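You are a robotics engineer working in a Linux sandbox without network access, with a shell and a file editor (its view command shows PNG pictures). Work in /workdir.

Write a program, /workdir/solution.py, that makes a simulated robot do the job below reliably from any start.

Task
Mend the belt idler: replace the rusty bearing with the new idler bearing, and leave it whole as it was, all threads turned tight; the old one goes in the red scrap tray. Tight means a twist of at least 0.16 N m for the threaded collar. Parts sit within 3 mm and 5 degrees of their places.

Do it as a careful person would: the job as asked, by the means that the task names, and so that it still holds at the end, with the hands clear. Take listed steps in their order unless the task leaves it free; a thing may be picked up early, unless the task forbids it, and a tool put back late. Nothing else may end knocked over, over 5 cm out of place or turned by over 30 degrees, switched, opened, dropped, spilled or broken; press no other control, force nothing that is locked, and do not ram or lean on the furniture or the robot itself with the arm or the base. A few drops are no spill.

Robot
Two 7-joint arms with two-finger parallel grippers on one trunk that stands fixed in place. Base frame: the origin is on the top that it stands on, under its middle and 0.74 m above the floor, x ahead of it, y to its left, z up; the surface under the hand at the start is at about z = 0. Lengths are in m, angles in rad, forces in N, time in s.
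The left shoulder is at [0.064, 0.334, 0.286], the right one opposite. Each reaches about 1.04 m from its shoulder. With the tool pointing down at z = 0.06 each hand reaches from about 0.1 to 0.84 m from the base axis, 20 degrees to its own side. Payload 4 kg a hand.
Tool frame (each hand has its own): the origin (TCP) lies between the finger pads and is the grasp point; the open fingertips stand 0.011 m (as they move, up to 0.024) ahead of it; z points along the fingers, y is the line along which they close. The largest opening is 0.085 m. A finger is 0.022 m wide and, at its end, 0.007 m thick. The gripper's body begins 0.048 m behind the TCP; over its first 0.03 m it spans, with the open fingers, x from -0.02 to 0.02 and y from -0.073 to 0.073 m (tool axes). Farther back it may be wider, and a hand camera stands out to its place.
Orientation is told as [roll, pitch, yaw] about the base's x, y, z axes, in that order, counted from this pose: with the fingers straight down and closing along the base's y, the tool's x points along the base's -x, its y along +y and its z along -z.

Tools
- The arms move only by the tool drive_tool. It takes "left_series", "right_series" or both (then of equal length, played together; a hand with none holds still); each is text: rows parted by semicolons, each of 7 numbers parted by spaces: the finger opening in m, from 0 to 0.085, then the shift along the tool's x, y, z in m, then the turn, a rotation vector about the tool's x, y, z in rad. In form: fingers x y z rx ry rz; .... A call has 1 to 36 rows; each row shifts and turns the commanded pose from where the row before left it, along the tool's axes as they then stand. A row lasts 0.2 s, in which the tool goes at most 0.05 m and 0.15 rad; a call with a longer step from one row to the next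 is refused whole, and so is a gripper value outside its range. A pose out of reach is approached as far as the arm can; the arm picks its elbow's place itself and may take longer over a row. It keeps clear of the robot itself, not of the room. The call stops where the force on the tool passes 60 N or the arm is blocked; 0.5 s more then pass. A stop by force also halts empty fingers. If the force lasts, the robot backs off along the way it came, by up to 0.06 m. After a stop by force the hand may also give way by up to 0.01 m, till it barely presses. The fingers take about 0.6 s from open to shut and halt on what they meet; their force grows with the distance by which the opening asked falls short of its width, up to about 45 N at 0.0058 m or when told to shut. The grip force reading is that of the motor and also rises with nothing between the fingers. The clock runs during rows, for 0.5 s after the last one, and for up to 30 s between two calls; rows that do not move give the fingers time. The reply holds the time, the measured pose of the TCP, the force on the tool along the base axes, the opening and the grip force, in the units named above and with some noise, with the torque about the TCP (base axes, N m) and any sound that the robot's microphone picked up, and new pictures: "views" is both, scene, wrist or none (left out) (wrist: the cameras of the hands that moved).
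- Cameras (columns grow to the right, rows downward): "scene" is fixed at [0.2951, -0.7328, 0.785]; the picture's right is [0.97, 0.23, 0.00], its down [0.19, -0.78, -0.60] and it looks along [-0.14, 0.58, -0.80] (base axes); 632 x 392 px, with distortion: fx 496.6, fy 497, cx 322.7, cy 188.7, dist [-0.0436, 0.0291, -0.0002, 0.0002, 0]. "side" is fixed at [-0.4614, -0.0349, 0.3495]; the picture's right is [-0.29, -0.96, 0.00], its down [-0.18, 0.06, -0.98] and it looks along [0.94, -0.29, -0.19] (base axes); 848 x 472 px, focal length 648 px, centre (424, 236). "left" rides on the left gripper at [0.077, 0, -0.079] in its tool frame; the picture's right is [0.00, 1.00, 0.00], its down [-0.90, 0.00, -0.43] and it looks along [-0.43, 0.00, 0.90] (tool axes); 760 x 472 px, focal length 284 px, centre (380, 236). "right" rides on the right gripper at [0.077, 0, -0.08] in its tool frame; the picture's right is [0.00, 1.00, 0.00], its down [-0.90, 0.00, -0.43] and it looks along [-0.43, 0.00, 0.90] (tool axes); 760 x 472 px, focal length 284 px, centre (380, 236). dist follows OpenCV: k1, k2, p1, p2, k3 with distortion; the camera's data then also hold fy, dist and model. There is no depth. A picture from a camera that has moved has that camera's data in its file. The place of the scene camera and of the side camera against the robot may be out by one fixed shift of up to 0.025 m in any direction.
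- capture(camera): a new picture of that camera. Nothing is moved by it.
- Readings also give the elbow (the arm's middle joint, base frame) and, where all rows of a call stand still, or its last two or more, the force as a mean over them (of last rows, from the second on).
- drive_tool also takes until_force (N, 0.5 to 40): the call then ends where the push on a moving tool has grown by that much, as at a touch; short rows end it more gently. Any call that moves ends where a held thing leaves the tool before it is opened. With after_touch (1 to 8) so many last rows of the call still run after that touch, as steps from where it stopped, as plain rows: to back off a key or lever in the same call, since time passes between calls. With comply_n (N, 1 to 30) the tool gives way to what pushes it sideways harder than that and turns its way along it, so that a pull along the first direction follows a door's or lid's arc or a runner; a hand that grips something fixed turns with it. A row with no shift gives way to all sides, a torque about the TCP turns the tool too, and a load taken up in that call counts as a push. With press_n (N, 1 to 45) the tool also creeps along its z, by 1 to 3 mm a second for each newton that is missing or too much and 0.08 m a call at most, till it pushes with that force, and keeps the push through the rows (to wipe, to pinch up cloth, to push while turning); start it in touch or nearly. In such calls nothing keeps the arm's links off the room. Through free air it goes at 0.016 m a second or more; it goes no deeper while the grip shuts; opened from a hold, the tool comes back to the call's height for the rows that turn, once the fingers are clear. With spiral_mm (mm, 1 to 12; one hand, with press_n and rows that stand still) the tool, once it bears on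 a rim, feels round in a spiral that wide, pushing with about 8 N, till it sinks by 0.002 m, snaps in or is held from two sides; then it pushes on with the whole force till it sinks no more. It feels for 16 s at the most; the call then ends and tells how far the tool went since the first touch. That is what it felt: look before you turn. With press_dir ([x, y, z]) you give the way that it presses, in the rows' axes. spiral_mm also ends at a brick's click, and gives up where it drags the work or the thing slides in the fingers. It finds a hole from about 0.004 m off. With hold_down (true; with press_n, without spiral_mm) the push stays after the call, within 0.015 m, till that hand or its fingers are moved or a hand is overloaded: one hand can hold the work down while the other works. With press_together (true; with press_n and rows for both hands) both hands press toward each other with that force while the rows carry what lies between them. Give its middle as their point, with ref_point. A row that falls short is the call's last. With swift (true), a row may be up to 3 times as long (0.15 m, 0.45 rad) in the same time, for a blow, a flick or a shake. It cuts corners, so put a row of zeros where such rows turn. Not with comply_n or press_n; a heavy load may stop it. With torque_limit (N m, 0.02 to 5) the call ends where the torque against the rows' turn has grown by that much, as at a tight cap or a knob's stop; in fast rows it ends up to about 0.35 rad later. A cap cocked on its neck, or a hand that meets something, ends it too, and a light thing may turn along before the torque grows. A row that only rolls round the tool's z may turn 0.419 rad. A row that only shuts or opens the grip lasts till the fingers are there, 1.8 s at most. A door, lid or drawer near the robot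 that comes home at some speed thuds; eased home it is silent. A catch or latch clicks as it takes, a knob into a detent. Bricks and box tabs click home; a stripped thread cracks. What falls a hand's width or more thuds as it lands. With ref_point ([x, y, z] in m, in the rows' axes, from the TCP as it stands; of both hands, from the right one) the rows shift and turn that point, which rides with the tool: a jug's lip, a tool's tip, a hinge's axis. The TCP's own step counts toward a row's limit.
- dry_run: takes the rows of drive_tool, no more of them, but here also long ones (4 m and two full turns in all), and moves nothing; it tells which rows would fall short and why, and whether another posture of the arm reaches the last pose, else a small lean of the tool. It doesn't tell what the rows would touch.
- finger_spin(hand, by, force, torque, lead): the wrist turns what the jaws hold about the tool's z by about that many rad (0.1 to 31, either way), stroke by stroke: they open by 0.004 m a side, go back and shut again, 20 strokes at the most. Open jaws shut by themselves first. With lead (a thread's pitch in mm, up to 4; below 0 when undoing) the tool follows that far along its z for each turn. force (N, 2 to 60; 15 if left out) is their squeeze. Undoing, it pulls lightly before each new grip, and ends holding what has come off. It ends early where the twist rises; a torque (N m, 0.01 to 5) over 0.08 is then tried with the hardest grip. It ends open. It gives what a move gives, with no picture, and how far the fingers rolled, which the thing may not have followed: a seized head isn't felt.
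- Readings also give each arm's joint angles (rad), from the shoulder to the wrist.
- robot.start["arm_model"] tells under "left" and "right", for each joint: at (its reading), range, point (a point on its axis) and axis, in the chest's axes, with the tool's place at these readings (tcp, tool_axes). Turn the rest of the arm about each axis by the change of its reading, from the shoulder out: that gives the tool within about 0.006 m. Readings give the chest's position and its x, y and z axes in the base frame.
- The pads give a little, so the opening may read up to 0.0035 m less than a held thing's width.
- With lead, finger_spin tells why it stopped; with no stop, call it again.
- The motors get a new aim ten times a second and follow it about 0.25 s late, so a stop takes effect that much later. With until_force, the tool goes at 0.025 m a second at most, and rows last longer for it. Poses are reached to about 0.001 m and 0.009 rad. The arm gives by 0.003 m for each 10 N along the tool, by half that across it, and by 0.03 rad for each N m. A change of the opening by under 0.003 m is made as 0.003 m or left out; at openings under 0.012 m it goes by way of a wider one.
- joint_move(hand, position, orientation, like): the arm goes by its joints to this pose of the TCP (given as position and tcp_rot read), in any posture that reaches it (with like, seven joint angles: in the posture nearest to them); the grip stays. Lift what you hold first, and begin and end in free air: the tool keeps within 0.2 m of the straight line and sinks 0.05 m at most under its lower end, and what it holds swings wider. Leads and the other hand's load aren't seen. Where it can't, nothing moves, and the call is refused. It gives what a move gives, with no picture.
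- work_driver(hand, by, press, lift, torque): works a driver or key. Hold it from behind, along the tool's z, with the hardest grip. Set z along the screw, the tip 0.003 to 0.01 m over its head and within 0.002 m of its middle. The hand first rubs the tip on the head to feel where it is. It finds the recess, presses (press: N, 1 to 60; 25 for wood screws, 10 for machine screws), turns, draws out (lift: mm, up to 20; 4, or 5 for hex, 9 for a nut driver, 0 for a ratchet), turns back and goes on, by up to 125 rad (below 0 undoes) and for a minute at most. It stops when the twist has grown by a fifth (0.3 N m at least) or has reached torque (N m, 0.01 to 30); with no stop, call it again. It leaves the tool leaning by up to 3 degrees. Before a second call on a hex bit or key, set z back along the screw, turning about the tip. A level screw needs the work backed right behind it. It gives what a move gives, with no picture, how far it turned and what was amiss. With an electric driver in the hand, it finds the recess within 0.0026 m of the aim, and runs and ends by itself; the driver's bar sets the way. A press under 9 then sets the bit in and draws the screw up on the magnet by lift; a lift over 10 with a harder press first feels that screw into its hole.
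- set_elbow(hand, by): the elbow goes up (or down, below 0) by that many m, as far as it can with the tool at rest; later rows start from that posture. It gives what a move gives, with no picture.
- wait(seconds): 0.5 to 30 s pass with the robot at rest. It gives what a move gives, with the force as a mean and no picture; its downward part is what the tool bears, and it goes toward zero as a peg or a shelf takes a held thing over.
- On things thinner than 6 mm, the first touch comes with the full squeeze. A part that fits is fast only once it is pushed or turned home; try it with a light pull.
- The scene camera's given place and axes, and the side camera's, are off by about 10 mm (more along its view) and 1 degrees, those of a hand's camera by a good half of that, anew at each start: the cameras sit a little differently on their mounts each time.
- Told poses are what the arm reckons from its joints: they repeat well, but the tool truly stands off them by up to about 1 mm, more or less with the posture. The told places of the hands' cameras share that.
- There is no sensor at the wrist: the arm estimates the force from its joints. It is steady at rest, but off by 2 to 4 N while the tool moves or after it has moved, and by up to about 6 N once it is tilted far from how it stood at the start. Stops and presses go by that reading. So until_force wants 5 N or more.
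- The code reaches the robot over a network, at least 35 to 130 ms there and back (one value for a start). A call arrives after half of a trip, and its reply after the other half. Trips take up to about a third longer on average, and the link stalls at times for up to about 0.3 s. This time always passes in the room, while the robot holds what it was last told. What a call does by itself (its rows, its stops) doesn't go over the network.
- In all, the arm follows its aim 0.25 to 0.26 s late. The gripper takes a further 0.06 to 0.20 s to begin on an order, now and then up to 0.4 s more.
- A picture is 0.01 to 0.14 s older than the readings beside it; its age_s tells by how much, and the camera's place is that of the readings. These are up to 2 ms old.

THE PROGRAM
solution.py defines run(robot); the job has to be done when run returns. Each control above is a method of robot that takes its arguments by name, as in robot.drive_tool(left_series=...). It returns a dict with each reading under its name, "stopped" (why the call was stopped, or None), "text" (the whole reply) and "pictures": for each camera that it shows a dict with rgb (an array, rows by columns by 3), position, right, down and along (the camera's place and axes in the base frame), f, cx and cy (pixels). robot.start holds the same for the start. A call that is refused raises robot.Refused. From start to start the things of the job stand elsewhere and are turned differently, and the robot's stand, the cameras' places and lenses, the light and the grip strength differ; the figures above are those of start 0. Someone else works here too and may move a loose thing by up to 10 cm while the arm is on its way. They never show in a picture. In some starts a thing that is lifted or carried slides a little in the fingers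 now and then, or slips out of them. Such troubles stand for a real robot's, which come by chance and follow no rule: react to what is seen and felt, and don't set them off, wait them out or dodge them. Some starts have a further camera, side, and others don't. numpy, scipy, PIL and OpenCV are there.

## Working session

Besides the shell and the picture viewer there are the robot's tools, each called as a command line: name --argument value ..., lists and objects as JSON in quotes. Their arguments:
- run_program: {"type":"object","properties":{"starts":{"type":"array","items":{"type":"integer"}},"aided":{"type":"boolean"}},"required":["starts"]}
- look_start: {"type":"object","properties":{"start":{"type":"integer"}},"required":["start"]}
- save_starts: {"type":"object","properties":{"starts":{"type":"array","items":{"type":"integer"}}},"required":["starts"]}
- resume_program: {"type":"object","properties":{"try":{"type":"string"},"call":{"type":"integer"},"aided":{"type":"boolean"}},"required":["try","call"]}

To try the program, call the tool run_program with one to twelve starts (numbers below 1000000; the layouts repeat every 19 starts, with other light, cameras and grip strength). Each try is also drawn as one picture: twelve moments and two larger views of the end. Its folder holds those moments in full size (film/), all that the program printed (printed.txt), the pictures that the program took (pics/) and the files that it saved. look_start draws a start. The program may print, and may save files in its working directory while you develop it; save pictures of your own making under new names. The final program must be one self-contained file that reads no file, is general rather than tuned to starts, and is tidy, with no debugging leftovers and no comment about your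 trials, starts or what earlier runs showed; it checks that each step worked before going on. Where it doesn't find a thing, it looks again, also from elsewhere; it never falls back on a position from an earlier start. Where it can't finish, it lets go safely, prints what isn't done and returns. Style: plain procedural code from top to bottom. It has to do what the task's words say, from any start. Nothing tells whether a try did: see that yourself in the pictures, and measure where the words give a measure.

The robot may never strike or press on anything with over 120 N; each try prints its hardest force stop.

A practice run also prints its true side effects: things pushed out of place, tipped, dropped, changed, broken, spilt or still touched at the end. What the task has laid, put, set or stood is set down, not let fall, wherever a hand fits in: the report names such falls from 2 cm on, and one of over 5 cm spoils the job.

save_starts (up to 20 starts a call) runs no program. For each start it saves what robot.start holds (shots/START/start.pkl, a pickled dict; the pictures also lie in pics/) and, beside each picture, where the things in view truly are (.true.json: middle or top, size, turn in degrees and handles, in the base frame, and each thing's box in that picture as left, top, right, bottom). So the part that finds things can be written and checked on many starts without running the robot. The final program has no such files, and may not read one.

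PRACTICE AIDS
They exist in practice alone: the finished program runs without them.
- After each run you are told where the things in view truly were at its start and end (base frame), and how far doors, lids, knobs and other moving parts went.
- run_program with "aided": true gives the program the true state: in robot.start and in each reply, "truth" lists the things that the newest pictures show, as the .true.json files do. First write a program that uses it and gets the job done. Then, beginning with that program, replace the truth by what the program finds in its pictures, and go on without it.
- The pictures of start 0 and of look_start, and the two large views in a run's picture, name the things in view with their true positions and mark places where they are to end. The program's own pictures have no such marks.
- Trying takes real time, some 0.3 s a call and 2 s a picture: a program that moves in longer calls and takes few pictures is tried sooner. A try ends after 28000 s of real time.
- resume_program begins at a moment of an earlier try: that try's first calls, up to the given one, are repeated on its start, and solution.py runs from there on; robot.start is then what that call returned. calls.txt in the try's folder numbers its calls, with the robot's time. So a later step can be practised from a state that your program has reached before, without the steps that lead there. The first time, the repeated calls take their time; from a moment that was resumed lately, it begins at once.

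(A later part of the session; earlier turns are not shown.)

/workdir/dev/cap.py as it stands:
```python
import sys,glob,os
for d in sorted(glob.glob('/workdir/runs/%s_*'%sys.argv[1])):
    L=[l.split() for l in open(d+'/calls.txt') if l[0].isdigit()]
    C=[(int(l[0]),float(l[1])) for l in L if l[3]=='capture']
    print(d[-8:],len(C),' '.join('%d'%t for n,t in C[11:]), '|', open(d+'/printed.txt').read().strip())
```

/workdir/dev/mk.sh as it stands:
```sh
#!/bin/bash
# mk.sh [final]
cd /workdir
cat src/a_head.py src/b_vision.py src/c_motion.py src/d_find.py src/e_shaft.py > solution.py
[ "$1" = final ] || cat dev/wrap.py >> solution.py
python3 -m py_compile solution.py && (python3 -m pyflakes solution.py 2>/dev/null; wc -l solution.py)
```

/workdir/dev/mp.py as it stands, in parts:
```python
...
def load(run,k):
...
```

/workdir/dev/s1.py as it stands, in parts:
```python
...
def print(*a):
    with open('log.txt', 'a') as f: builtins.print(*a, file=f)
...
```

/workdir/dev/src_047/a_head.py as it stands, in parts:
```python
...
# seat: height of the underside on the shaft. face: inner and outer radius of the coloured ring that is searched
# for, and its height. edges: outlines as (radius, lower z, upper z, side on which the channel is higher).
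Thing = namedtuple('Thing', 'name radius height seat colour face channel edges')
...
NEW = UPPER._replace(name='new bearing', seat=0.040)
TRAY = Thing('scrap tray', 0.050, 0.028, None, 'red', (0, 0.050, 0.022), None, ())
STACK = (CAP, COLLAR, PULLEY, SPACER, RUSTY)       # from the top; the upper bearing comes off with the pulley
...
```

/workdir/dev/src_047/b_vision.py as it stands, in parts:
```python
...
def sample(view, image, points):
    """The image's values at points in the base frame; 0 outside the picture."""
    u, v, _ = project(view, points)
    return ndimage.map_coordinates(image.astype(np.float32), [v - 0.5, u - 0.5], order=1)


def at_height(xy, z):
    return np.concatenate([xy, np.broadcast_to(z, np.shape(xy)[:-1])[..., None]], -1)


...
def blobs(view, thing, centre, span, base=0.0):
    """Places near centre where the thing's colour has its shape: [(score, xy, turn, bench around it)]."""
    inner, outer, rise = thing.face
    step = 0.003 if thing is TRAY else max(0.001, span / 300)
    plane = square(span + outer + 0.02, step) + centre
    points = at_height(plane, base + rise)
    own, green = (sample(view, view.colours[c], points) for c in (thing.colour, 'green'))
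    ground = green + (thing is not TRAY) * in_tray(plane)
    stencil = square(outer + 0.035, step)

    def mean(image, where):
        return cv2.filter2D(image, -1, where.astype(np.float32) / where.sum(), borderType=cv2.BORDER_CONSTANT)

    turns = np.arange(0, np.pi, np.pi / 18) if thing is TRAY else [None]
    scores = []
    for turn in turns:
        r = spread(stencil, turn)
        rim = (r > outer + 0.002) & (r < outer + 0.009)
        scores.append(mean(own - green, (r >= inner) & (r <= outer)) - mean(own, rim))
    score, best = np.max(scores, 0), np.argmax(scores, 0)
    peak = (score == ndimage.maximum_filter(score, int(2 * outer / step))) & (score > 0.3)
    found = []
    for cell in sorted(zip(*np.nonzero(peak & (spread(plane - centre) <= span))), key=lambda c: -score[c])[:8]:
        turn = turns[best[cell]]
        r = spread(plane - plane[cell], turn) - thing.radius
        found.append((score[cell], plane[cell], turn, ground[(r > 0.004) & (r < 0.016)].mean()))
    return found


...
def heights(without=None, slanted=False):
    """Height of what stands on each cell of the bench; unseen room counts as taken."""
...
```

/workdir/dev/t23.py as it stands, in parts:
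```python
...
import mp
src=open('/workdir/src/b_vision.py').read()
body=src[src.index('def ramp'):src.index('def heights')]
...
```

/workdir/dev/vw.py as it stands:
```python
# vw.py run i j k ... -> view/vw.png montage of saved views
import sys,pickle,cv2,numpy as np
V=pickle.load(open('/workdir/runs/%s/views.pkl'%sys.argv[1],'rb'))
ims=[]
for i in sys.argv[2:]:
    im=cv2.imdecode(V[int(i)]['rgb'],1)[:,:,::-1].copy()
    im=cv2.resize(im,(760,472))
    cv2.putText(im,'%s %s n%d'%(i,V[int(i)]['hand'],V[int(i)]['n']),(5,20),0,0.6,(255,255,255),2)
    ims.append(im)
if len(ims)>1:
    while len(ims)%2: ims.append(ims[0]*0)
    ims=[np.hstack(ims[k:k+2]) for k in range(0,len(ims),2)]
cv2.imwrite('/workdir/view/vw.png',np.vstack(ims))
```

```bash
cd /workdir && python3 - <<'E'
import pickle,numpy as np
R=pickle.load(open('dev/tray.pkl','rb'))
O=np.array([o for r in R for o in r[3] if o[1]],float)
a=O[:,5]; e=O[:,7:9]; d=O[:,9:11]/np.linalg.norm(O[:,9:11],axis=1)[:,None]
al=(e*d).sum(1)*1000; ac=(e[:,0]*d[:,1]-e[:,1]*d[:,0])*1000
for lo in np.arange(0,1.8,0.2):
    m=(a>=lo)&(a<lo+0.2)
    if m.any(): print('%.1f n%d along %.1f sd %.1f [%.0f %.0f] across sd %.1f'%(lo,m.sum(),al[m].mean(),al[m].std(),al[m].min(),al[m].max(),ac[m].std()))
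E
python3 dev/vw.py 039_start127 8 4; python3 - <<'E'
import json,glob
f=sorted(glob.glob('/workdir/shots/*/pics/*scene.true.json'))[0]
for t in json.load(open(f)) if isinstance(json.load(open(f)),list) else json.load(open(f)).get('things',[]):
    if 'tray' in t['name']: print(t)
E
```

```text
0.0 n32 along 0.1 sd 1.6 [-3 4] across sd 1.7
0.2 n32 along -1.0 sd 1.8 [-4 4] across sd 2.0
0.4 n53 along 0.8 sd 3.4 [-7 13] across sd 1.9
0.6 n52 along 2.9 sd 5.8 [-9 13] across sd 3.8
0.8 n83 along 2.4 sd 8.0 [-11 18] across sd 4.5
1.0 n29 along 1.1 sd 8.3 [-11 19] across sd 9.2
1.2 n17 along 3.8 sd 12.2 [-16 23] across sd 9.6
1.4 n17 along 1.4 sd 18.0 [-20 35] across sd 5.7
1.6 n2 along 22.1 sd 0.0 [22 22] across sd 0.0
{'name': 'red scrap tray', 'top': [0.301, -0.197, 0.004], 'size': [0.12, 0.09], 'yaw': -62.0}
{'name': 'scrap tray', 'centre': [0.301, -0.197, 0.014], 'size': [0.13, 0.1, 0.028], 'yaw': -62.0, 'tilt': 0, 'foot_top_z': [0.0, 0.028], 'box': [350, 194, 424, 270]}
```

View /workdir/view/vw.png

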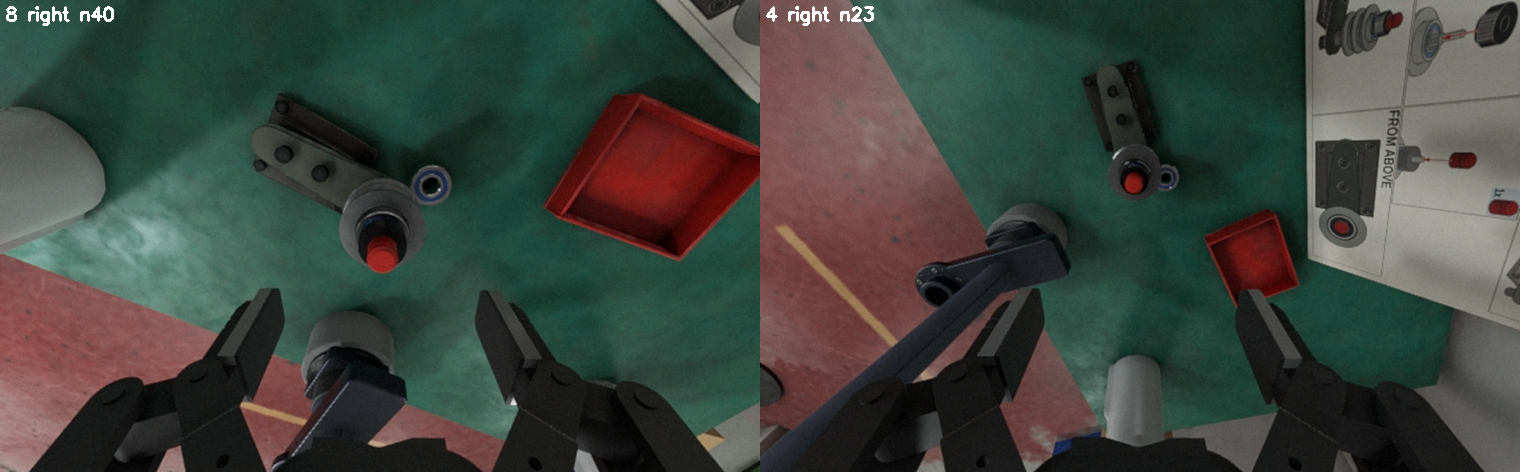

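```bash
cd /workdir && python3 - <<'E'
import re
p='src/b_vision.py'; s=open(p).read()
s=s.replace("""    inner, outer, rise = thing.face
""","""    inner, outer, *rises = thing.face
""")
s=s.replace("""    points = at_height(plane, base + rise)
    own, green = (sample(view, view.colours[c], points) for c in (thing.colour, 'green'))
""","""    points = np.array([at_height(plane, base + rise) for rise in rises])
    own = sample(view, view.colours[thing.colour], points).min(0)
    green = sample(view, view.colours['green'], points).max(0)
""")
open(p,'w').write(s)
p='src/a_head.py'; s=open(p).read()
s=s.replace("(0, 0.050, 0.022), None, ())","(0, 0.050, 0.002, 0.027), None, ())")
s=s.replace("# for, and its height. edges:","# for, and its heights. edges:")
open(p,'w').write(s)
E
cp dev/tray.pkl dev/tray_old.pkl
timeout 570 python3 dev/t29.py > /tmp/t29.txt; cat > dev/t30.py <<'E'
import pickle,numpy as np,sys
for f in ('tray_old','tray'):
    R=pickle.load(open('dev/%s.pkl'%f,'rb'))
    O=np.array([o for r in R for o in r[3] if o[1]],float)
    a=O[:,5]; e=O[:,7:9]; d=O[:,9:11]/np.linalg.norm(O[:,9:11],axis=1)[:,None]
    al=(e*d).sum(1)*1000; ac=(e[:,0]*d[:,1]-e[:,1]*d[:,0])*1000
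    print(f,len(O))
    for lo in np.arange(0,2.4,0.3):
        m=(a>=lo)&(a<lo+0.3)
        if m.any(): print('%.1f n%d along %.1f sd %.1f [%.0f %.0f] across sd %.1f score %.2f'%(lo,m.sum(),al[m].mean(),al[m].std(),al[m].min(),al[m].max(),ac[m].std(),O[m,2].mean()))
    last=[[o for o in r[3] if o[0]<11] for r in R]
    print('last',[round(1000*l[-1][4]) if l else None for l in last])
    print('count',[len(l) for l in last])
E
python3 dev/t30.py
```

```text
tray_old 320
0.0 n52 along -0.4 sd 1.6 [-3 4] across sd 1.8 score 0.92
0.3 n65 along 0.6 sd 3.3 [-7 13] across sd 1.9 score 0.81
0.6 n96 along 2.8 sd 7.2 [-10 18] across sd 4.2 score 0.73
0.9 n68 along 1.6 sd 7.8 [-11 19] across sd 6.8 score 0.72
1.2 n31 along 0.2 sd 14.0 [-20 26] across sd 7.7 score 0.69
1.5 n5 along 25.0 sd 5.1 [21 35] across sd 14.1 score 0.66
1.8 n2 along 5.7 sd 13.4 [-8 19] across sd 15.1 score 0.61
2.1 n1 along -33.9 sd 0.0 [-34 -34] across sd 0.0 score 0.60
last [4, 5, 2, 3, 3, 7, 2, 3, 13, 11, 7, 7, 1, 2, 1, 6, 10, 5, 3, 5, 4, 13, 2, 7, 7, 5, 2, 13, 1, 4, 5, 4, 3, 3, 7, 2, 6, 2, 6, 13, 1, 3, 5, 16]
count [10, 7, 7, 7, 4, 2, 9, 7, 7, 6, 4, 4, 10, 8, 7, 5, 3, 9, 8, 5, 10, 6, 3, 7, 10, 8, 3, 2, 9, 8, 10, 7, 9, 10, 10, 7, 7, 7, 5, 3, 10, 7, 6, 7]
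tray 305
0.0 n52 along 0.1 sd 1.6 [-3 4] across sd 1.6 score 0.92
0.3 n59 along -0.1 sd 1.9 [-5 4] across sd 1.7 score 0.87
0.6 n93 along 0.6 sd 2.4 [-4 9] across sd 1.7 score 0.85
0.9 n70 along 0.9 sd 2.9 [-6 8] across sd 2.0 score 0.86
1.2 n25 along 0.7 sd 4.0 [-6 8] across sd 2.7 score 0.77
1.5 n3 along -0.9 sd 4.4 [-6 5] across sd 1.7 score 0.81
1.8 n1 along 3.1 sd 0.0 [3 3] across sd 0.0 score 0.61
2.1 n2 along -3.2 sd 0.0 [-3 -3] across sd 0.0 score 0.60
last [2, 2, 2, 3, 2, 2, 2, 4, 1, 4, 2, 3, 2, 2, 1, 0, 3, 2, 3, 2, 0, 3, 3, 2, 5, 2, 2, 6, 1, 0, 2, 1, 0, 1, 4, 1, 4, 5, 1, 5, 1, 3, 3, 6]
count [10, 7, 7, 7, 4, 2, 9, 6, 7, 6, 4, 3, 10, 8, 7, 5, 4, 9, 8, 6, 9, 8, 4, 8, 10, 8, 4, 3, 9, 8, 9, 8, 9, 10, 10, 7, 7, 7, 4, 5, 10, 7, 6, 7]
```

```bash
cd /workdir && dev/mk.sh final && awk 'length>120' solution.py | wc -l && cp solution.py dev/final_049.py && rm -rf dev/src_049 && cp -r src dev/src_049 && python3 - <<'E'
import ast,re
s=open('solution.py').read(); t=ast.parse(s)
names=[n.name for n in t.body if isinstance(n,(ast.FunctionDef,ast.ClassDef))]
for n in t.body:
    if isinstance(n,ast.Assign):
        for x in n.targets:
            names+= [y.id for y in ast.walk(x) if isinstance(y,ast.Name)]
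    if isinstance(n,(ast.Import,ast.ImportFrom)): names+=[(a.asname or a.name) for a in n.names]
print('unused',[n for n in names if len(re.findall(r'\b%s\b'%n,s))<2])
for f in t.body:
    if isinstance(f,ast.FunctionDef):
        st={y.id for y in ast.walk(f) if isinstance(y,ast.Name) and isinstance(y.ctx,ast.Store)}|{a.arg for a in f.args.args}
        ld={y.id for y in ast.walk(f) if isinstance(y,ast.Name) and isinstance(y.ctx,ast.Load)}
        if st-ld-{'_'}: print(f.name,st-ld)
print(re.findall(r'open\(|truth|print\(|pickle|start \d',s))
E
```

```text
1222 solution.py
0
unused []
['print(']
```

run_program --starts '[133,134,135,136,137,138,139,140,141,142]'

```text
start 133: the program ran to its end; ended at 701 s after 458 calls; force stops 0; side effects: none; picture: runs/049_start133/film.png
truly, at the start (base frame, m): idler bearing middle [0.354, -0.392, 0.008], turned 56.0 degrees; idler pulley middle [0.226, -0.255, 0.064], turned -45.0 degrees; idler bearing middle [0.226, -0.255, 0.08], turned -45.0 degrees; threaded collar middle [0.226, -0.255, 0.095], turned -45.0 degrees; grease cap middle [0.226, -0.255, 0.111], turned -45.0 degrees; red scrap tray top [0.301, -0.197, 0.004], turned -62.0 degrees; leaflet middle [0.376, 0.016, 0.133], turned -43.0 degrees
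truly, at the end (base frame, m): idler bearing middle [0.226, -0.255, 0.048], turned -130.0 degrees; idler pulley middle [0.226, -0.255, 0.064], turned -41.0 degrees; idler bearing middle [0.226, -0.255, 0.08], turned -39.0 degrees; threaded collar middle [0.226, -0.255, 0.095], turned -108.0 degrees; grease cap middle [0.226, -0.255, 0.111], turned -40.0 degrees; rusty bearing middle [0.301, -0.199, 0.012], turned 21.0 degrees; red scrap tray top [0.301, -0.197, 0.004], turned -62.0 degrees; scrap tray middle [0.301, -0.197, 0.014], turned -62.0 degrees; leaflet middle [0.376, 0.016, 0.133], turned -43.0 degrees

start 134: the program ran to its end; ended at 678 s after 439 calls; force stops 0; side effects: none; picture: runs/049_start134/film.png
truly, at the start (base frame, m): idler bearing middle [0.27, 0.141, 0.008], turned -85.0 degrees; idler pulley middle [0.18, 0.11, 0.064], turned -90.0 degrees; idler bearing middle [0.18, 0.11, 0.08], turned -90.0 degrees; threaded collar middle [0.18, 0.11, 0.095], turned -90.0 degrees; grease cap middle [0.18, 0.11, 0.111], turned -90.0 degrees; red scrap tray top [0.13, -0.17, 0.004], turned -90.0 degrees; leaflet middle [0.489, 0.124, 0.133], turned -89.0 degrees; scrap tray middle [0.13, -0.17, 0.014], turned -90.0 degrees
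truly, at the end (base frame, m): idler bearing middle [0.18, 0.11, 0.048], turned -69.0 degrees; idler pulley middle [0.18, 0.11, 0.064], turned -92.0 degrees; idler bearing middle [0.18, 0.11, 0.08], turned -92.0 degrees; threaded collar middle [0.18, 0.11, 0.095], turned -163.0 degrees; grease cap middle [0.18, 0.11, 0.111], turned -90.0 degrees; rusty bearing middle [0.127, -0.173, 0.012], turned 29.0 degrees; red scrap tray top [0.13, -0.17, 0.004], turned -90.0 degrees; scrap tray middle [0.13, -0.17, 0.014], turned -90.0 degrees; leaflet middle [0.489, 0.124, 0.133], turned -89.0 degrees

start 135: the program ran to its end; ended at 686 s after 428 calls; force stops 0; side effects: none; picture: runs/049_start135/film.png
truly, at the start (base frame, m): idler bearing middle [0.185, 0.092, 0.008], turned -72.0 degrees; idler pulley middle [0.18, 0.16, 0.064], turned -90.0 degrees; idler bearing middle [0.18, 0.16, 0.08], turned -90.0 degrees; threaded collar middle [0.18, 0.16, 0.095], turned -90.0 degrees; grease cap middle [0.18, 0.16, 0.111], turned -90.0 degrees; red scrap tray top [0.163, -0.078, 0.004], turned 110.0 degrees; leaflet middle [0.462, 0.213, 0.133], turned -81.0 degrees; scrap tray middle [0.163, -0.078, 0.014], turned 110.0 degrees
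truly, at the end (base frame, m): idler bearing middle [0.18, 0.16, 0.048], turned -51.0 degrees; idler pulley middle [0.18, 0.16, 0.064], turned -93.0 degrees; idler bearing middle [0.18, 0.16, 0.08], turned -85.0 degrees; threaded collar middle [0.18, 0.16, 0.095], turned -162.0 degrees; grease cap middle [0.18, 0.16, 0.111], turned -91.0 degrees; rusty bearing middle [0.164, -0.077, 0.012], turned -127.0 degrees; red scrap tray top [0.163, -0.078, 0.004], turned 110.0 degrees; scrap tray middle [0.163, -0.078, 0.014], turned 110.0 degrees; leaflet middle [0.462, 0.213, 0.133], turned -81.0 degrees

start 136: the program ran to its end; ended at 704 s after 445 calls; force stops 0; side effects: none; picture: runs/049_start136/film.png
truly, at the start (base frame, m): idler bearing middle [0.108, 0.06, 0.008], turned 18.0 degrees; idler pulley middle [0.18, 0.16, 0.064], turned -90.0 degrees; idler bearing middle [0.18, 0.16, 0.08], turned -90.0 degrees; threaded collar middle [0.18, 0.16, 0.095], turned -90.0 degrees; grease cap middle [0.18, 0.16, 0.111], turned -90.0 degrees; red scrap tray top [0.13, -0.12, 0.004], turned -90.0 degrees; leaflet middle [0.509, 0.075, 0.133], turned -92.0 degrees
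truly, at the end (base frame, m): idler bearing middle [0.18, 0.16, 0.048], turned 11.0 degrees; idler pulley middle [0.18, 0.16, 0.064], turned -40.0 degrees; idler bearing middle [0.18, 0.16, 0.08], turned -28.0 degrees; threaded collar middle [0.18, 0.16, 0.095], turned -162.0 degrees; grease cap middle [0.18, 0.16, 0.111], turned -90.0 degrees; rusty bearing middle [0.129, -0.122, 0.012], turned 60.0 degrees; red scrap tray top [0.13, -0.12, 0.004], turned -90.0 degrees; scrap tray middle [0.13, -0.12, 0.014], turned -90.0 degrees; leaflet middle [0.509, 0.075, 0.133], turned -92.0 degrees

start 137: the program ran to its end; ended at 848 s after 562 calls; force stops 0; side effects: none; picture: runs/049_start137/film.png
truly, at the start (base frame, m): idler bearing middle [0.39, -0.238, 0.008], turned -131.0 degrees; idler pulley middle [0.226, -0.255, 0.064], turned -45.0 degrees; idler bearing middle [0.226, -0.255, 0.08], turned -45.0 degrees; threaded collar middle [0.226, -0.255, 0.095], turned -45.0 degrees; grease cap middle [0.226, -0.255, 0.111], turned -45.0 degrees; rusty bearing middle [0.226, -0.255, 0.048], turned -45.0 degrees; red scrap tray top [0.389, -0.488, 0.004], turned -45.0 degrees; leaflet middle [0.511, -0.129, 0.133], turned -39.0 degrees; scrap tray middle [0.389, -0.488, 0.014], turned -45.0 degrees
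truly, at the end (base frame, m): idler bearing middle [0.226, -0.255, 0.048], turned -107.0 degrees; idler pulley middle [0.226, -0.254, 0.064], turned -41.0 degrees; idler bearing middle [0.226, -0.255, 0.08], turned -50.0 degrees; threaded collar middle [0.226, -0.255, 0.095], turned -125.0 degrees; grease cap middle [0.226, -0.255, 0.111], turned -43.0 degrees; rusty bearing middle [0.386, -0.489, 0.012], turned 3.0 degrees; red scrap tray top [0.389, -0.488, 0.004], turned -45.0 degrees; scrap tray middle [0.389, -0.488, 0.014], turned -45.0 degrees; leaflet middle [0.511, -0.129, 0.133], turned -39.0 degrees

start 138: the program ran to its end; ended at 794 s after 520 calls; force stops 0; side effects: none; picture: runs/049_start138/film.png
truly, at the start (base frame, m): idler bearing middle [0.188, -0.327, 0.008], turned 77.0 degrees; idler pulley middle [0.226, -0.255, 0.064], turned -45.0 degrees; idler bearing middle [0.226, -0.255, 0.08], turned -45.0 degrees; threaded collar middle [0.226, -0.255, 0.095], turned -45.0 degrees; grease cap middle [0.226, -0.255, 0.111], turned -45.0 degrees; red scrap tray top [0.389, -0.488, 0.004], turned -45.0 degrees; leaflet middle [0.349, -0.082, 0.133], turned -32.0 degrees; scrap tray middle [0.389, -0.488, 0.014], turned -45.0 degrees
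truly, at the end (base frame, m): idler bearing middle [0.226, -0.255, 0.048], turned -12.0 degrees; idler pulley middle [0.226, -0.255, 0.064], turned -36.0 degrees; idler bearing middle [0.226, -0.255, 0.08], turned -4.0 degrees; threaded collar middle [0.226, -0.255, 0.095], turned -109.0 degrees; grease cap middle [0.226, -0.255, 0.111], turned -45.0 degrees; rusty bearing middle [0.392, -0.491, 0.012], turned -116.0 degrees; red scrap tray top [0.389, -0.488, 0.004], turned -45.0 degrees; scrap tray middle [0.389, -0.488, 0.014], turned -45.0 degrees; leaflet middle [0.349, -0.082, 0.133], turned -32.0 degrees

start 139: the program ran to its end; ended at 615 s after 408 calls; force stops 0; side effects: none; picture: runs/049_start139/film.png
truly, at the start (base frame, m): idler bearing middle [0.116, -0.11, 0.008], turned -86.0 degrees; idler pulley middle [0.18, -0.04, 0.064], turned -90.0 degrees; idler bearing middle [0.18, -0.04, 0.08], turned -90.0 degrees; threaded collar middle [0.18, -0.04, 0.095], turned -90.0 degrees; grease cap middle [0.18, -0.04, 0.111], turned -90.0 degrees; red scrap tray top [0.298, -0.088, 0.004], turned 134.0 degrees; leaflet middle [0.504, -0.014, 0.133], turned -91.0 degrees; scrap tray middle [0.298, -0.088, 0.014], turned 134.0 degrees
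truly, at the end (base frame, m): idler bearing middle [0.18, -0.04, 0.048], turned -82.0 degrees; idler pulley middle [0.18, -0.04, 0.064], turned -85.0 degrees; idler bearing middle [0.18, -0.04, 0.08], turned -76.0 degrees; threaded collar middle [0.18, -0.04, 0.095], turned -154.0 degrees; grease cap middle [0.18, -0.04, 0.111], turned -88.0 degrees; rusty bearing middle [0.295, -0.089, 0.012], turned -136.0 degrees; red scrap tray top [0.298, -0.088, 0.004], turned 134.0 degrees; scrap tray middle [0.298, -0.088, 0.014], turned 134.0 degrees; leaflet middle [0.504, -0.014, 0.133], turned -91.0 degrees

start 140: the program ran to its end; ended at 698 s after 445 calls; force stops 0; side effects: none; picture: runs/049_start140/film.png
truly, at the start (base frame, m): idler bearing middle [0.467, -0.32, 0.008], turned -111.0 degrees; idler pulley middle [0.226, -0.255, 0.064], turned -45.0 degrees; idler bearing middle [0.226, -0.255, 0.08], turned -45.0 degrees; threaded collar middle [0.226, -0.255, 0.095], turned -45.0 degrees; grease cap middle [0.226, -0.255, 0.111], turned -45.0 degrees; red scrap tray top [0.287, -0.392, 0.004], turned 138.0 degrees; leaflet middle [0.385, -0.029, 0.133], turned -34.0 degrees; scrap tray middle [0.287, -0.392, 0.014], turned 138.0 degrees
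truly, at the end (base frame, m): idler bearing middle [0.227, -0.255, 0.048], turned -107.0 degrees; idler pulley middle [0.227, -0.255, 0.064], turned -42.0 degrees; idler bearing middle [0.226, -0.255, 0.08], turned -46.0 degrees; threaded collar middle [0.226, -0.255, 0.095], turned -125.0 degrees; grease cap middle [0.226, -0.255, 0.111], turned -44.0 degrees; rusty bearing middle [0.287, -0.393, 0.012], turned -180.0 degrees; red scrap tray top [0.287, -0.392, 0.004], turned 138.0 degrees; scrap tray middle [0.287, -0.392, 0.014], turned 138.0 degrees; leaflet middle [0.385, -0.029, 0.133], turned -34.0 degrees

start 141: the program ran to its end; ended at 803 s after 552 calls; force stops 0; side effects: none; picture: runs/049_start141/film.png
truly, at the start (base frame, m): idler bearing middle [0.279, 0.104, 0.008], turned 141.0 degrees; idler pulley middle [0.18, 0.06, 0.064], turned -90.0 degrees; idler bearing middle [0.18, 0.06, 0.08], turned -90.0 degrees; threaded collar middle [0.18, 0.06, 0.095], turned -90.0 degrees; grease cap middle [0.18, 0.06, 0.111], turned -90.0 degrees; red scrap tray top [0.245, -0.136, 0.004], turned 20.0 degrees; leaflet middle [0.484, 0.135, 0.133], turned -92.0 degrees; scrap tray middle [0.245, -0.136, 0.014], turned 20.0 degrees
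truly, at the end (base frame, m): idler bearing middle [0.18, 0.06, 0.048], turned 127.0 degrees; idler pulley middle [0.18, 0.06, 0.064], turned -90.0 degrees; idler bearing middle [0.18, 0.06, 0.08], turned -93.0 degrees; threaded collar middle [0.18, 0.06, 0.095], turned -137.0 degrees; grease cap middle [0.18, 0.06, 0.111], turned -94.0 degrees; rusty bearing middle [0.247, -0.135, 0.012], turned -82.0 degrees; red scrap tray top [0.245, -0.136, 0.004], turned 20.0 degrees; scrap tray middle [0.245, -0.136, 0.014], turned 20.0 degrees; leaflet middle [0.484, 0.135, 0.133], turned -92.0 degrees

start 142: the program ran to its end; ended at 677 s after 447 calls; force stops 0; side effects: none; picture: runs/049_start142/film.png
truly, at the start (base frame, m): idler bearing middle [0.087, -0.049, 0.008], turned -62.0 degrees; idler pulley middle [0.18, 0.06, 0.064], turned -90.0 degrees; idler bearing middle [0.18, 0.06, 0.08], turned -90.0 degrees; threaded collar middle [0.18, 0.06, 0.095], turned -90.0 degrees; grease cap middle [0.18, 0.06, 0.111], turned -90.0 degrees; red scrap tray top [0.308, -0.088, 0.004], turned -17.0 degrees; leaflet middle [0.505, 0.04, 0.133], turned -92.0 degrees; scrap tray middle [0.308, -0.088, 0.014], turned -17.0 degrees
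truly, at the end (base frame, m): idler bearing middle [0.18, 0.06, 0.048], turned -26.0 degrees; idler pulley middle [0.18, 0.06, 0.064], turned 176.0 degrees; idler bearing middle [0.18, 0.06, 0.08], turned -139.0 degrees; threaded collar middle [0.18, 0.06, 0.095], turned -178.0 degrees; grease cap middle [0.18, 0.06, 0.111], turned -90.0 degrees; rusty bearing middle [0.31, -0.087, 0.012], turned -72.0 degrees; red scrap tray top [0.308, -0.088, 0.004], turned -17.0 degrees; scrap tray middle [0.308, -0.088, 0.014], turned -17.0 degrees; leaflet middle [0.505, 0.04, 0.133], turned -92.0 degrees
```

```bash
cd /workdir; python3 dev/cap.py 049; cmp solution.py dev/final_049.py && echo same; head -5 runs/049_start141/calls.txt | cut -c1-250; grep -il "thud\|left the tool\|crack" runs/049*/calls.txt; cat dev/sheet.py
```

```text
start133 27 89 200 248 290 349 361 376 393 442 446 453 462 492 531 666 698 | 
start134 25 87 198 238 283 333 345 393 423 462 609 642 649 661 675 | 
start135 22 97 208 253 299 352 362 428 462 499 639 683 | 
start136 25 92 206 252 293 345 356 405 437 490 632 666 670 687 701 | 
start137 42 97 207 263 308 358 371 422 461 503 644 684 711 722 732 745 751 754 760 766 773 777 782 788 791 797 804 812 816 823 834 845 | 
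start138 36 94 205 208 214 255 298 356 372 423 467 517 655 690 703 715 729 736 741 746 753 761 765 771 781 791 | 
start139 22 90 194 230 271 321 331 380 408 445 580 613 | 
start140 26 93 205 252 295 352 365 370 419 449 485 628 661 667 677 696 | 
start141 38 84 203 209 222 227 234 240 266 274 279 285 292 327 349 358 363 370 378 419 460 509 520 567 595 632 768 800 | 
start142 24 91 203 242 283 331 347 356 373 421 451 488 642 675 | 
same
1 0.8 s dry_run
2 2.5 s drive_tool
3 3.3 s drive_tool
4 3.4 s capture
5 3.7 s dry_run
import sys,glob,cv2,numpy as np
d='/workdir/runs/'+sys.argv[1]; lo,hi=float(sys.argv[2]),float(sys.argv[3])
C=[(int(l.split()[0]),float(l.split()[1])) for l in open(d+'/calls.txt') if l[0].isdigit() and 'capture' in l]
F=[f for f in sorted(glob.glob(d+'/pics/*.png')) if not f.split('/')[-1].startswith('000')]
assert len(F)==len(C),(len(F),len(C))
ims=[]
for f,(n,t) in zip(F,C):
    if lo<=t<=hi:
        im=cv2.resize(cv2.imread(f),(380,236),interpolation=cv2.INTER_AREA)
        cv2.putText(im,'#%d %ds %s'%(n,t,f.split('_')[-1][0]),(4,16),0,0.55,(0,255,255),2); ims.append(im)
while len(ims)%5: ims.append(ims[0]*0)
cv2.imwrite('/workdir/view/%s.png'%(sys.argv[4] if len(sys.argv)>4 else 'sheet'),np.vstack([np.hstack(ims[k:k+5]) for k in range(0,len(ims),5)]))
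print(len(ims))
```

View /workdir/runs/049_start141/film.png

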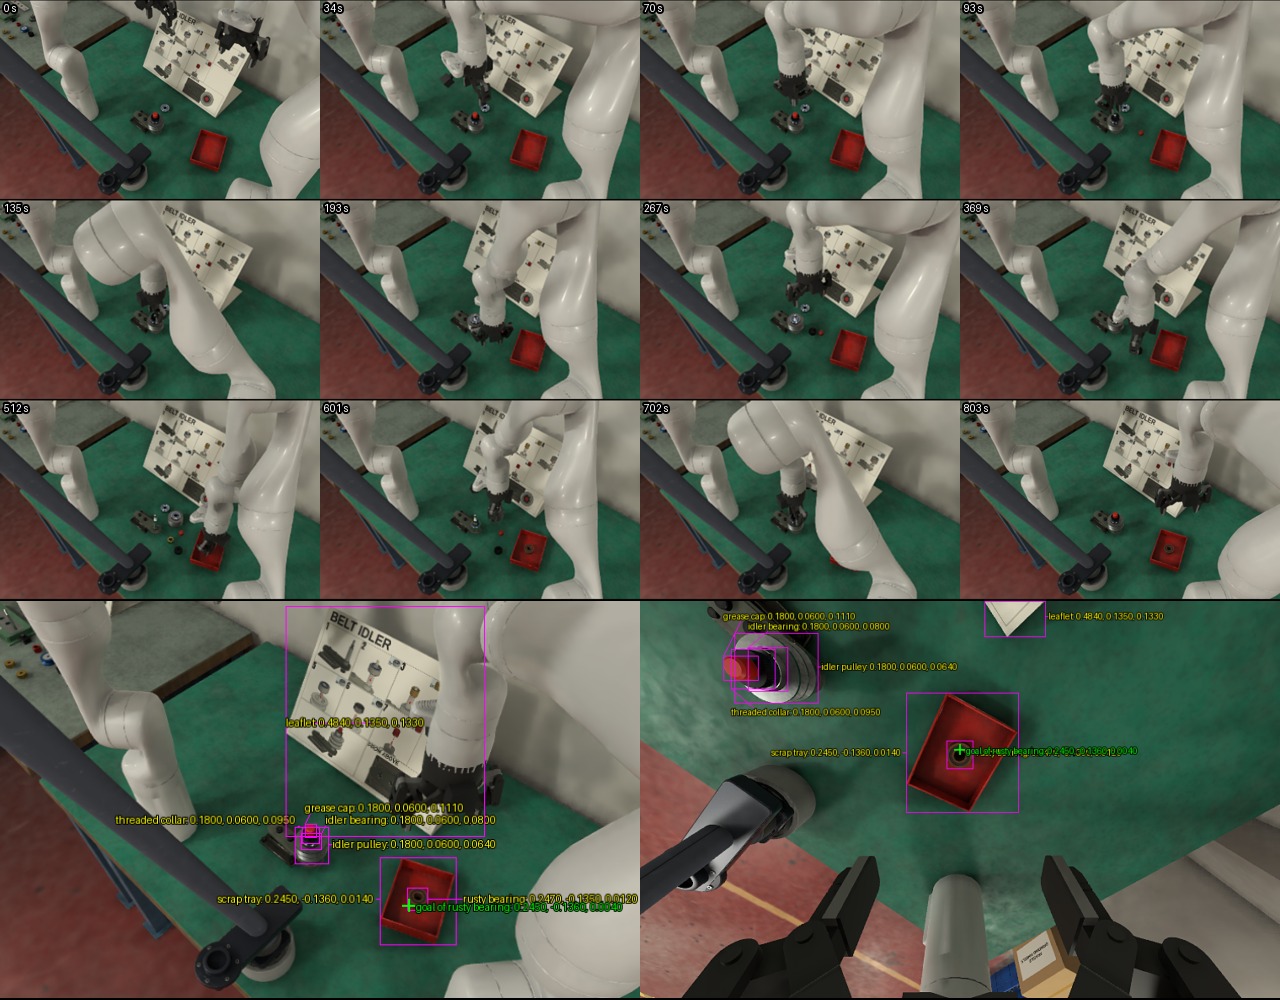

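```bash
cd /workdir && python3 dev/sheet.py 049_start141 200 380 sheet; python3 dev/sheet.py 049_start134 600 700 a; python3 dev/sheet.py 049_start136 630 710 b;  python3 dev/sheet.py 049_start140 620 700 c; python3 - <<'E'
import cv2,numpy as np
cv2.imwrite('/workdir/view/s2.png',np.vstack([cv2.imread('/workdir/view/%s.png'%k) for k in 'abc']))
E
```

```text
20
5
5
5
```

View /workdir/view/sheet.png

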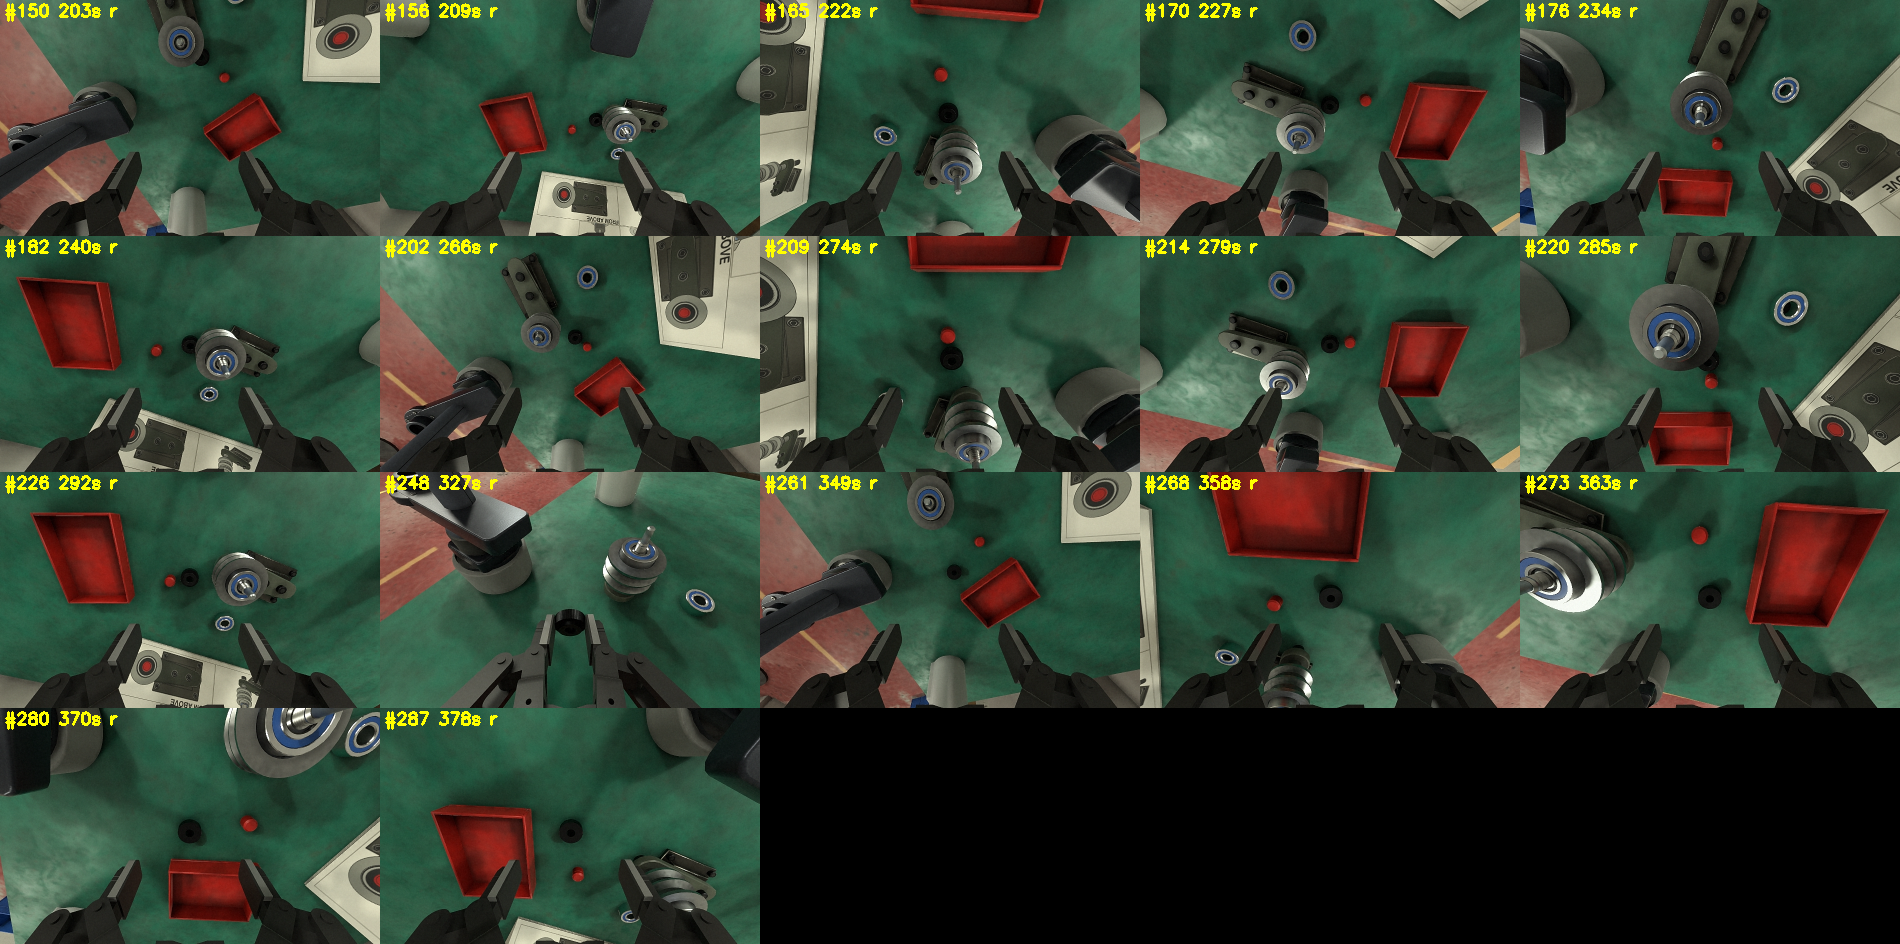

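View /workdir/view/s2.png

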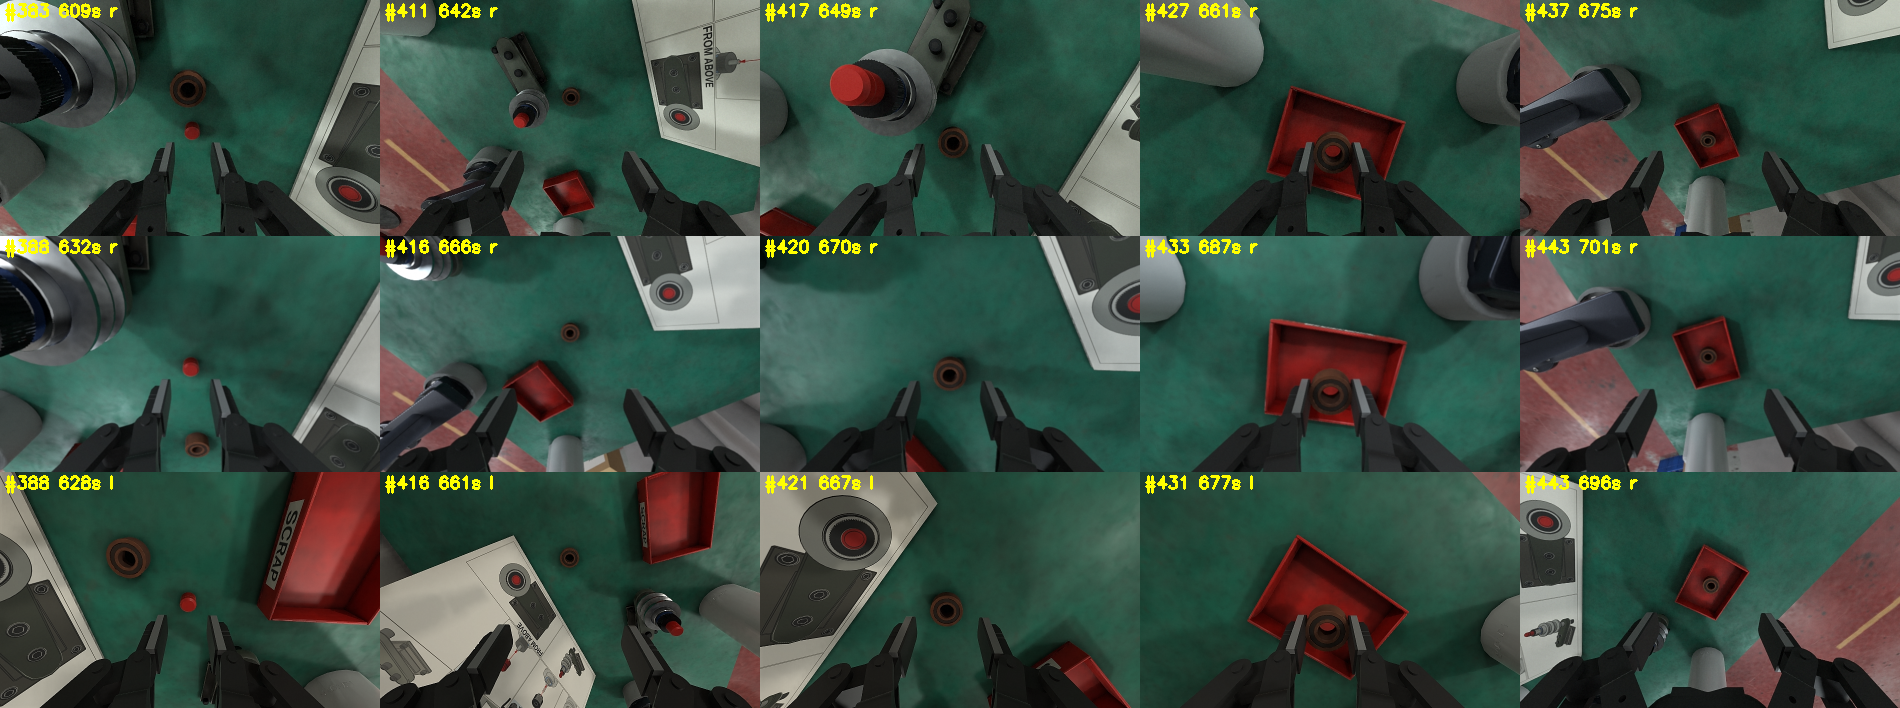

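```bash
cd /workdir && python3 dev/sheet.py 049_start133 345 395 a; python3 dev/sheet.py 049_start133 440 495 b;  python3 dev/sheet.py 049_start138 90 260 c; python3 dev/sheet.py 049_start142 330 425 d; python3 dev/sheet.py 049_start140 290 425 e; python3 - <<'E'
import cv2,numpy as np
cv2.imwrite('/workdir/view/s2.png',np.vstack([cv2.imread('/workdir/view/%s.png'%k) for k in 'abcde']))
E
python3 dev/sheet.py 049_start137 680 850 sheet; sed -n 135,152p runs/049_start141/calls.txt | tr '\n' ';'
```

```text
5
5
5
5
5
25
135 184.9 s dry_run;136 186.6 s drive_tool;137 188.4 s set_elbow;138 190.2 s drive_tool;139 191.6 s drive_tool;140 192.8 s drive_tool;141 194.3 s drive_tool;142 194.4 s dry_run;143 196.3 s drive_tool;144 197.1 s drive_tool;145 199.6 s drive_tool;146 200.6 s drive_tool;147 200.8 s dry_run;148 202.4 s drive_tool;149 203.3 s drive_tool;150 203.3 s capture;151 203.8 s dry_run;152 205.6 s drive_tool;
```

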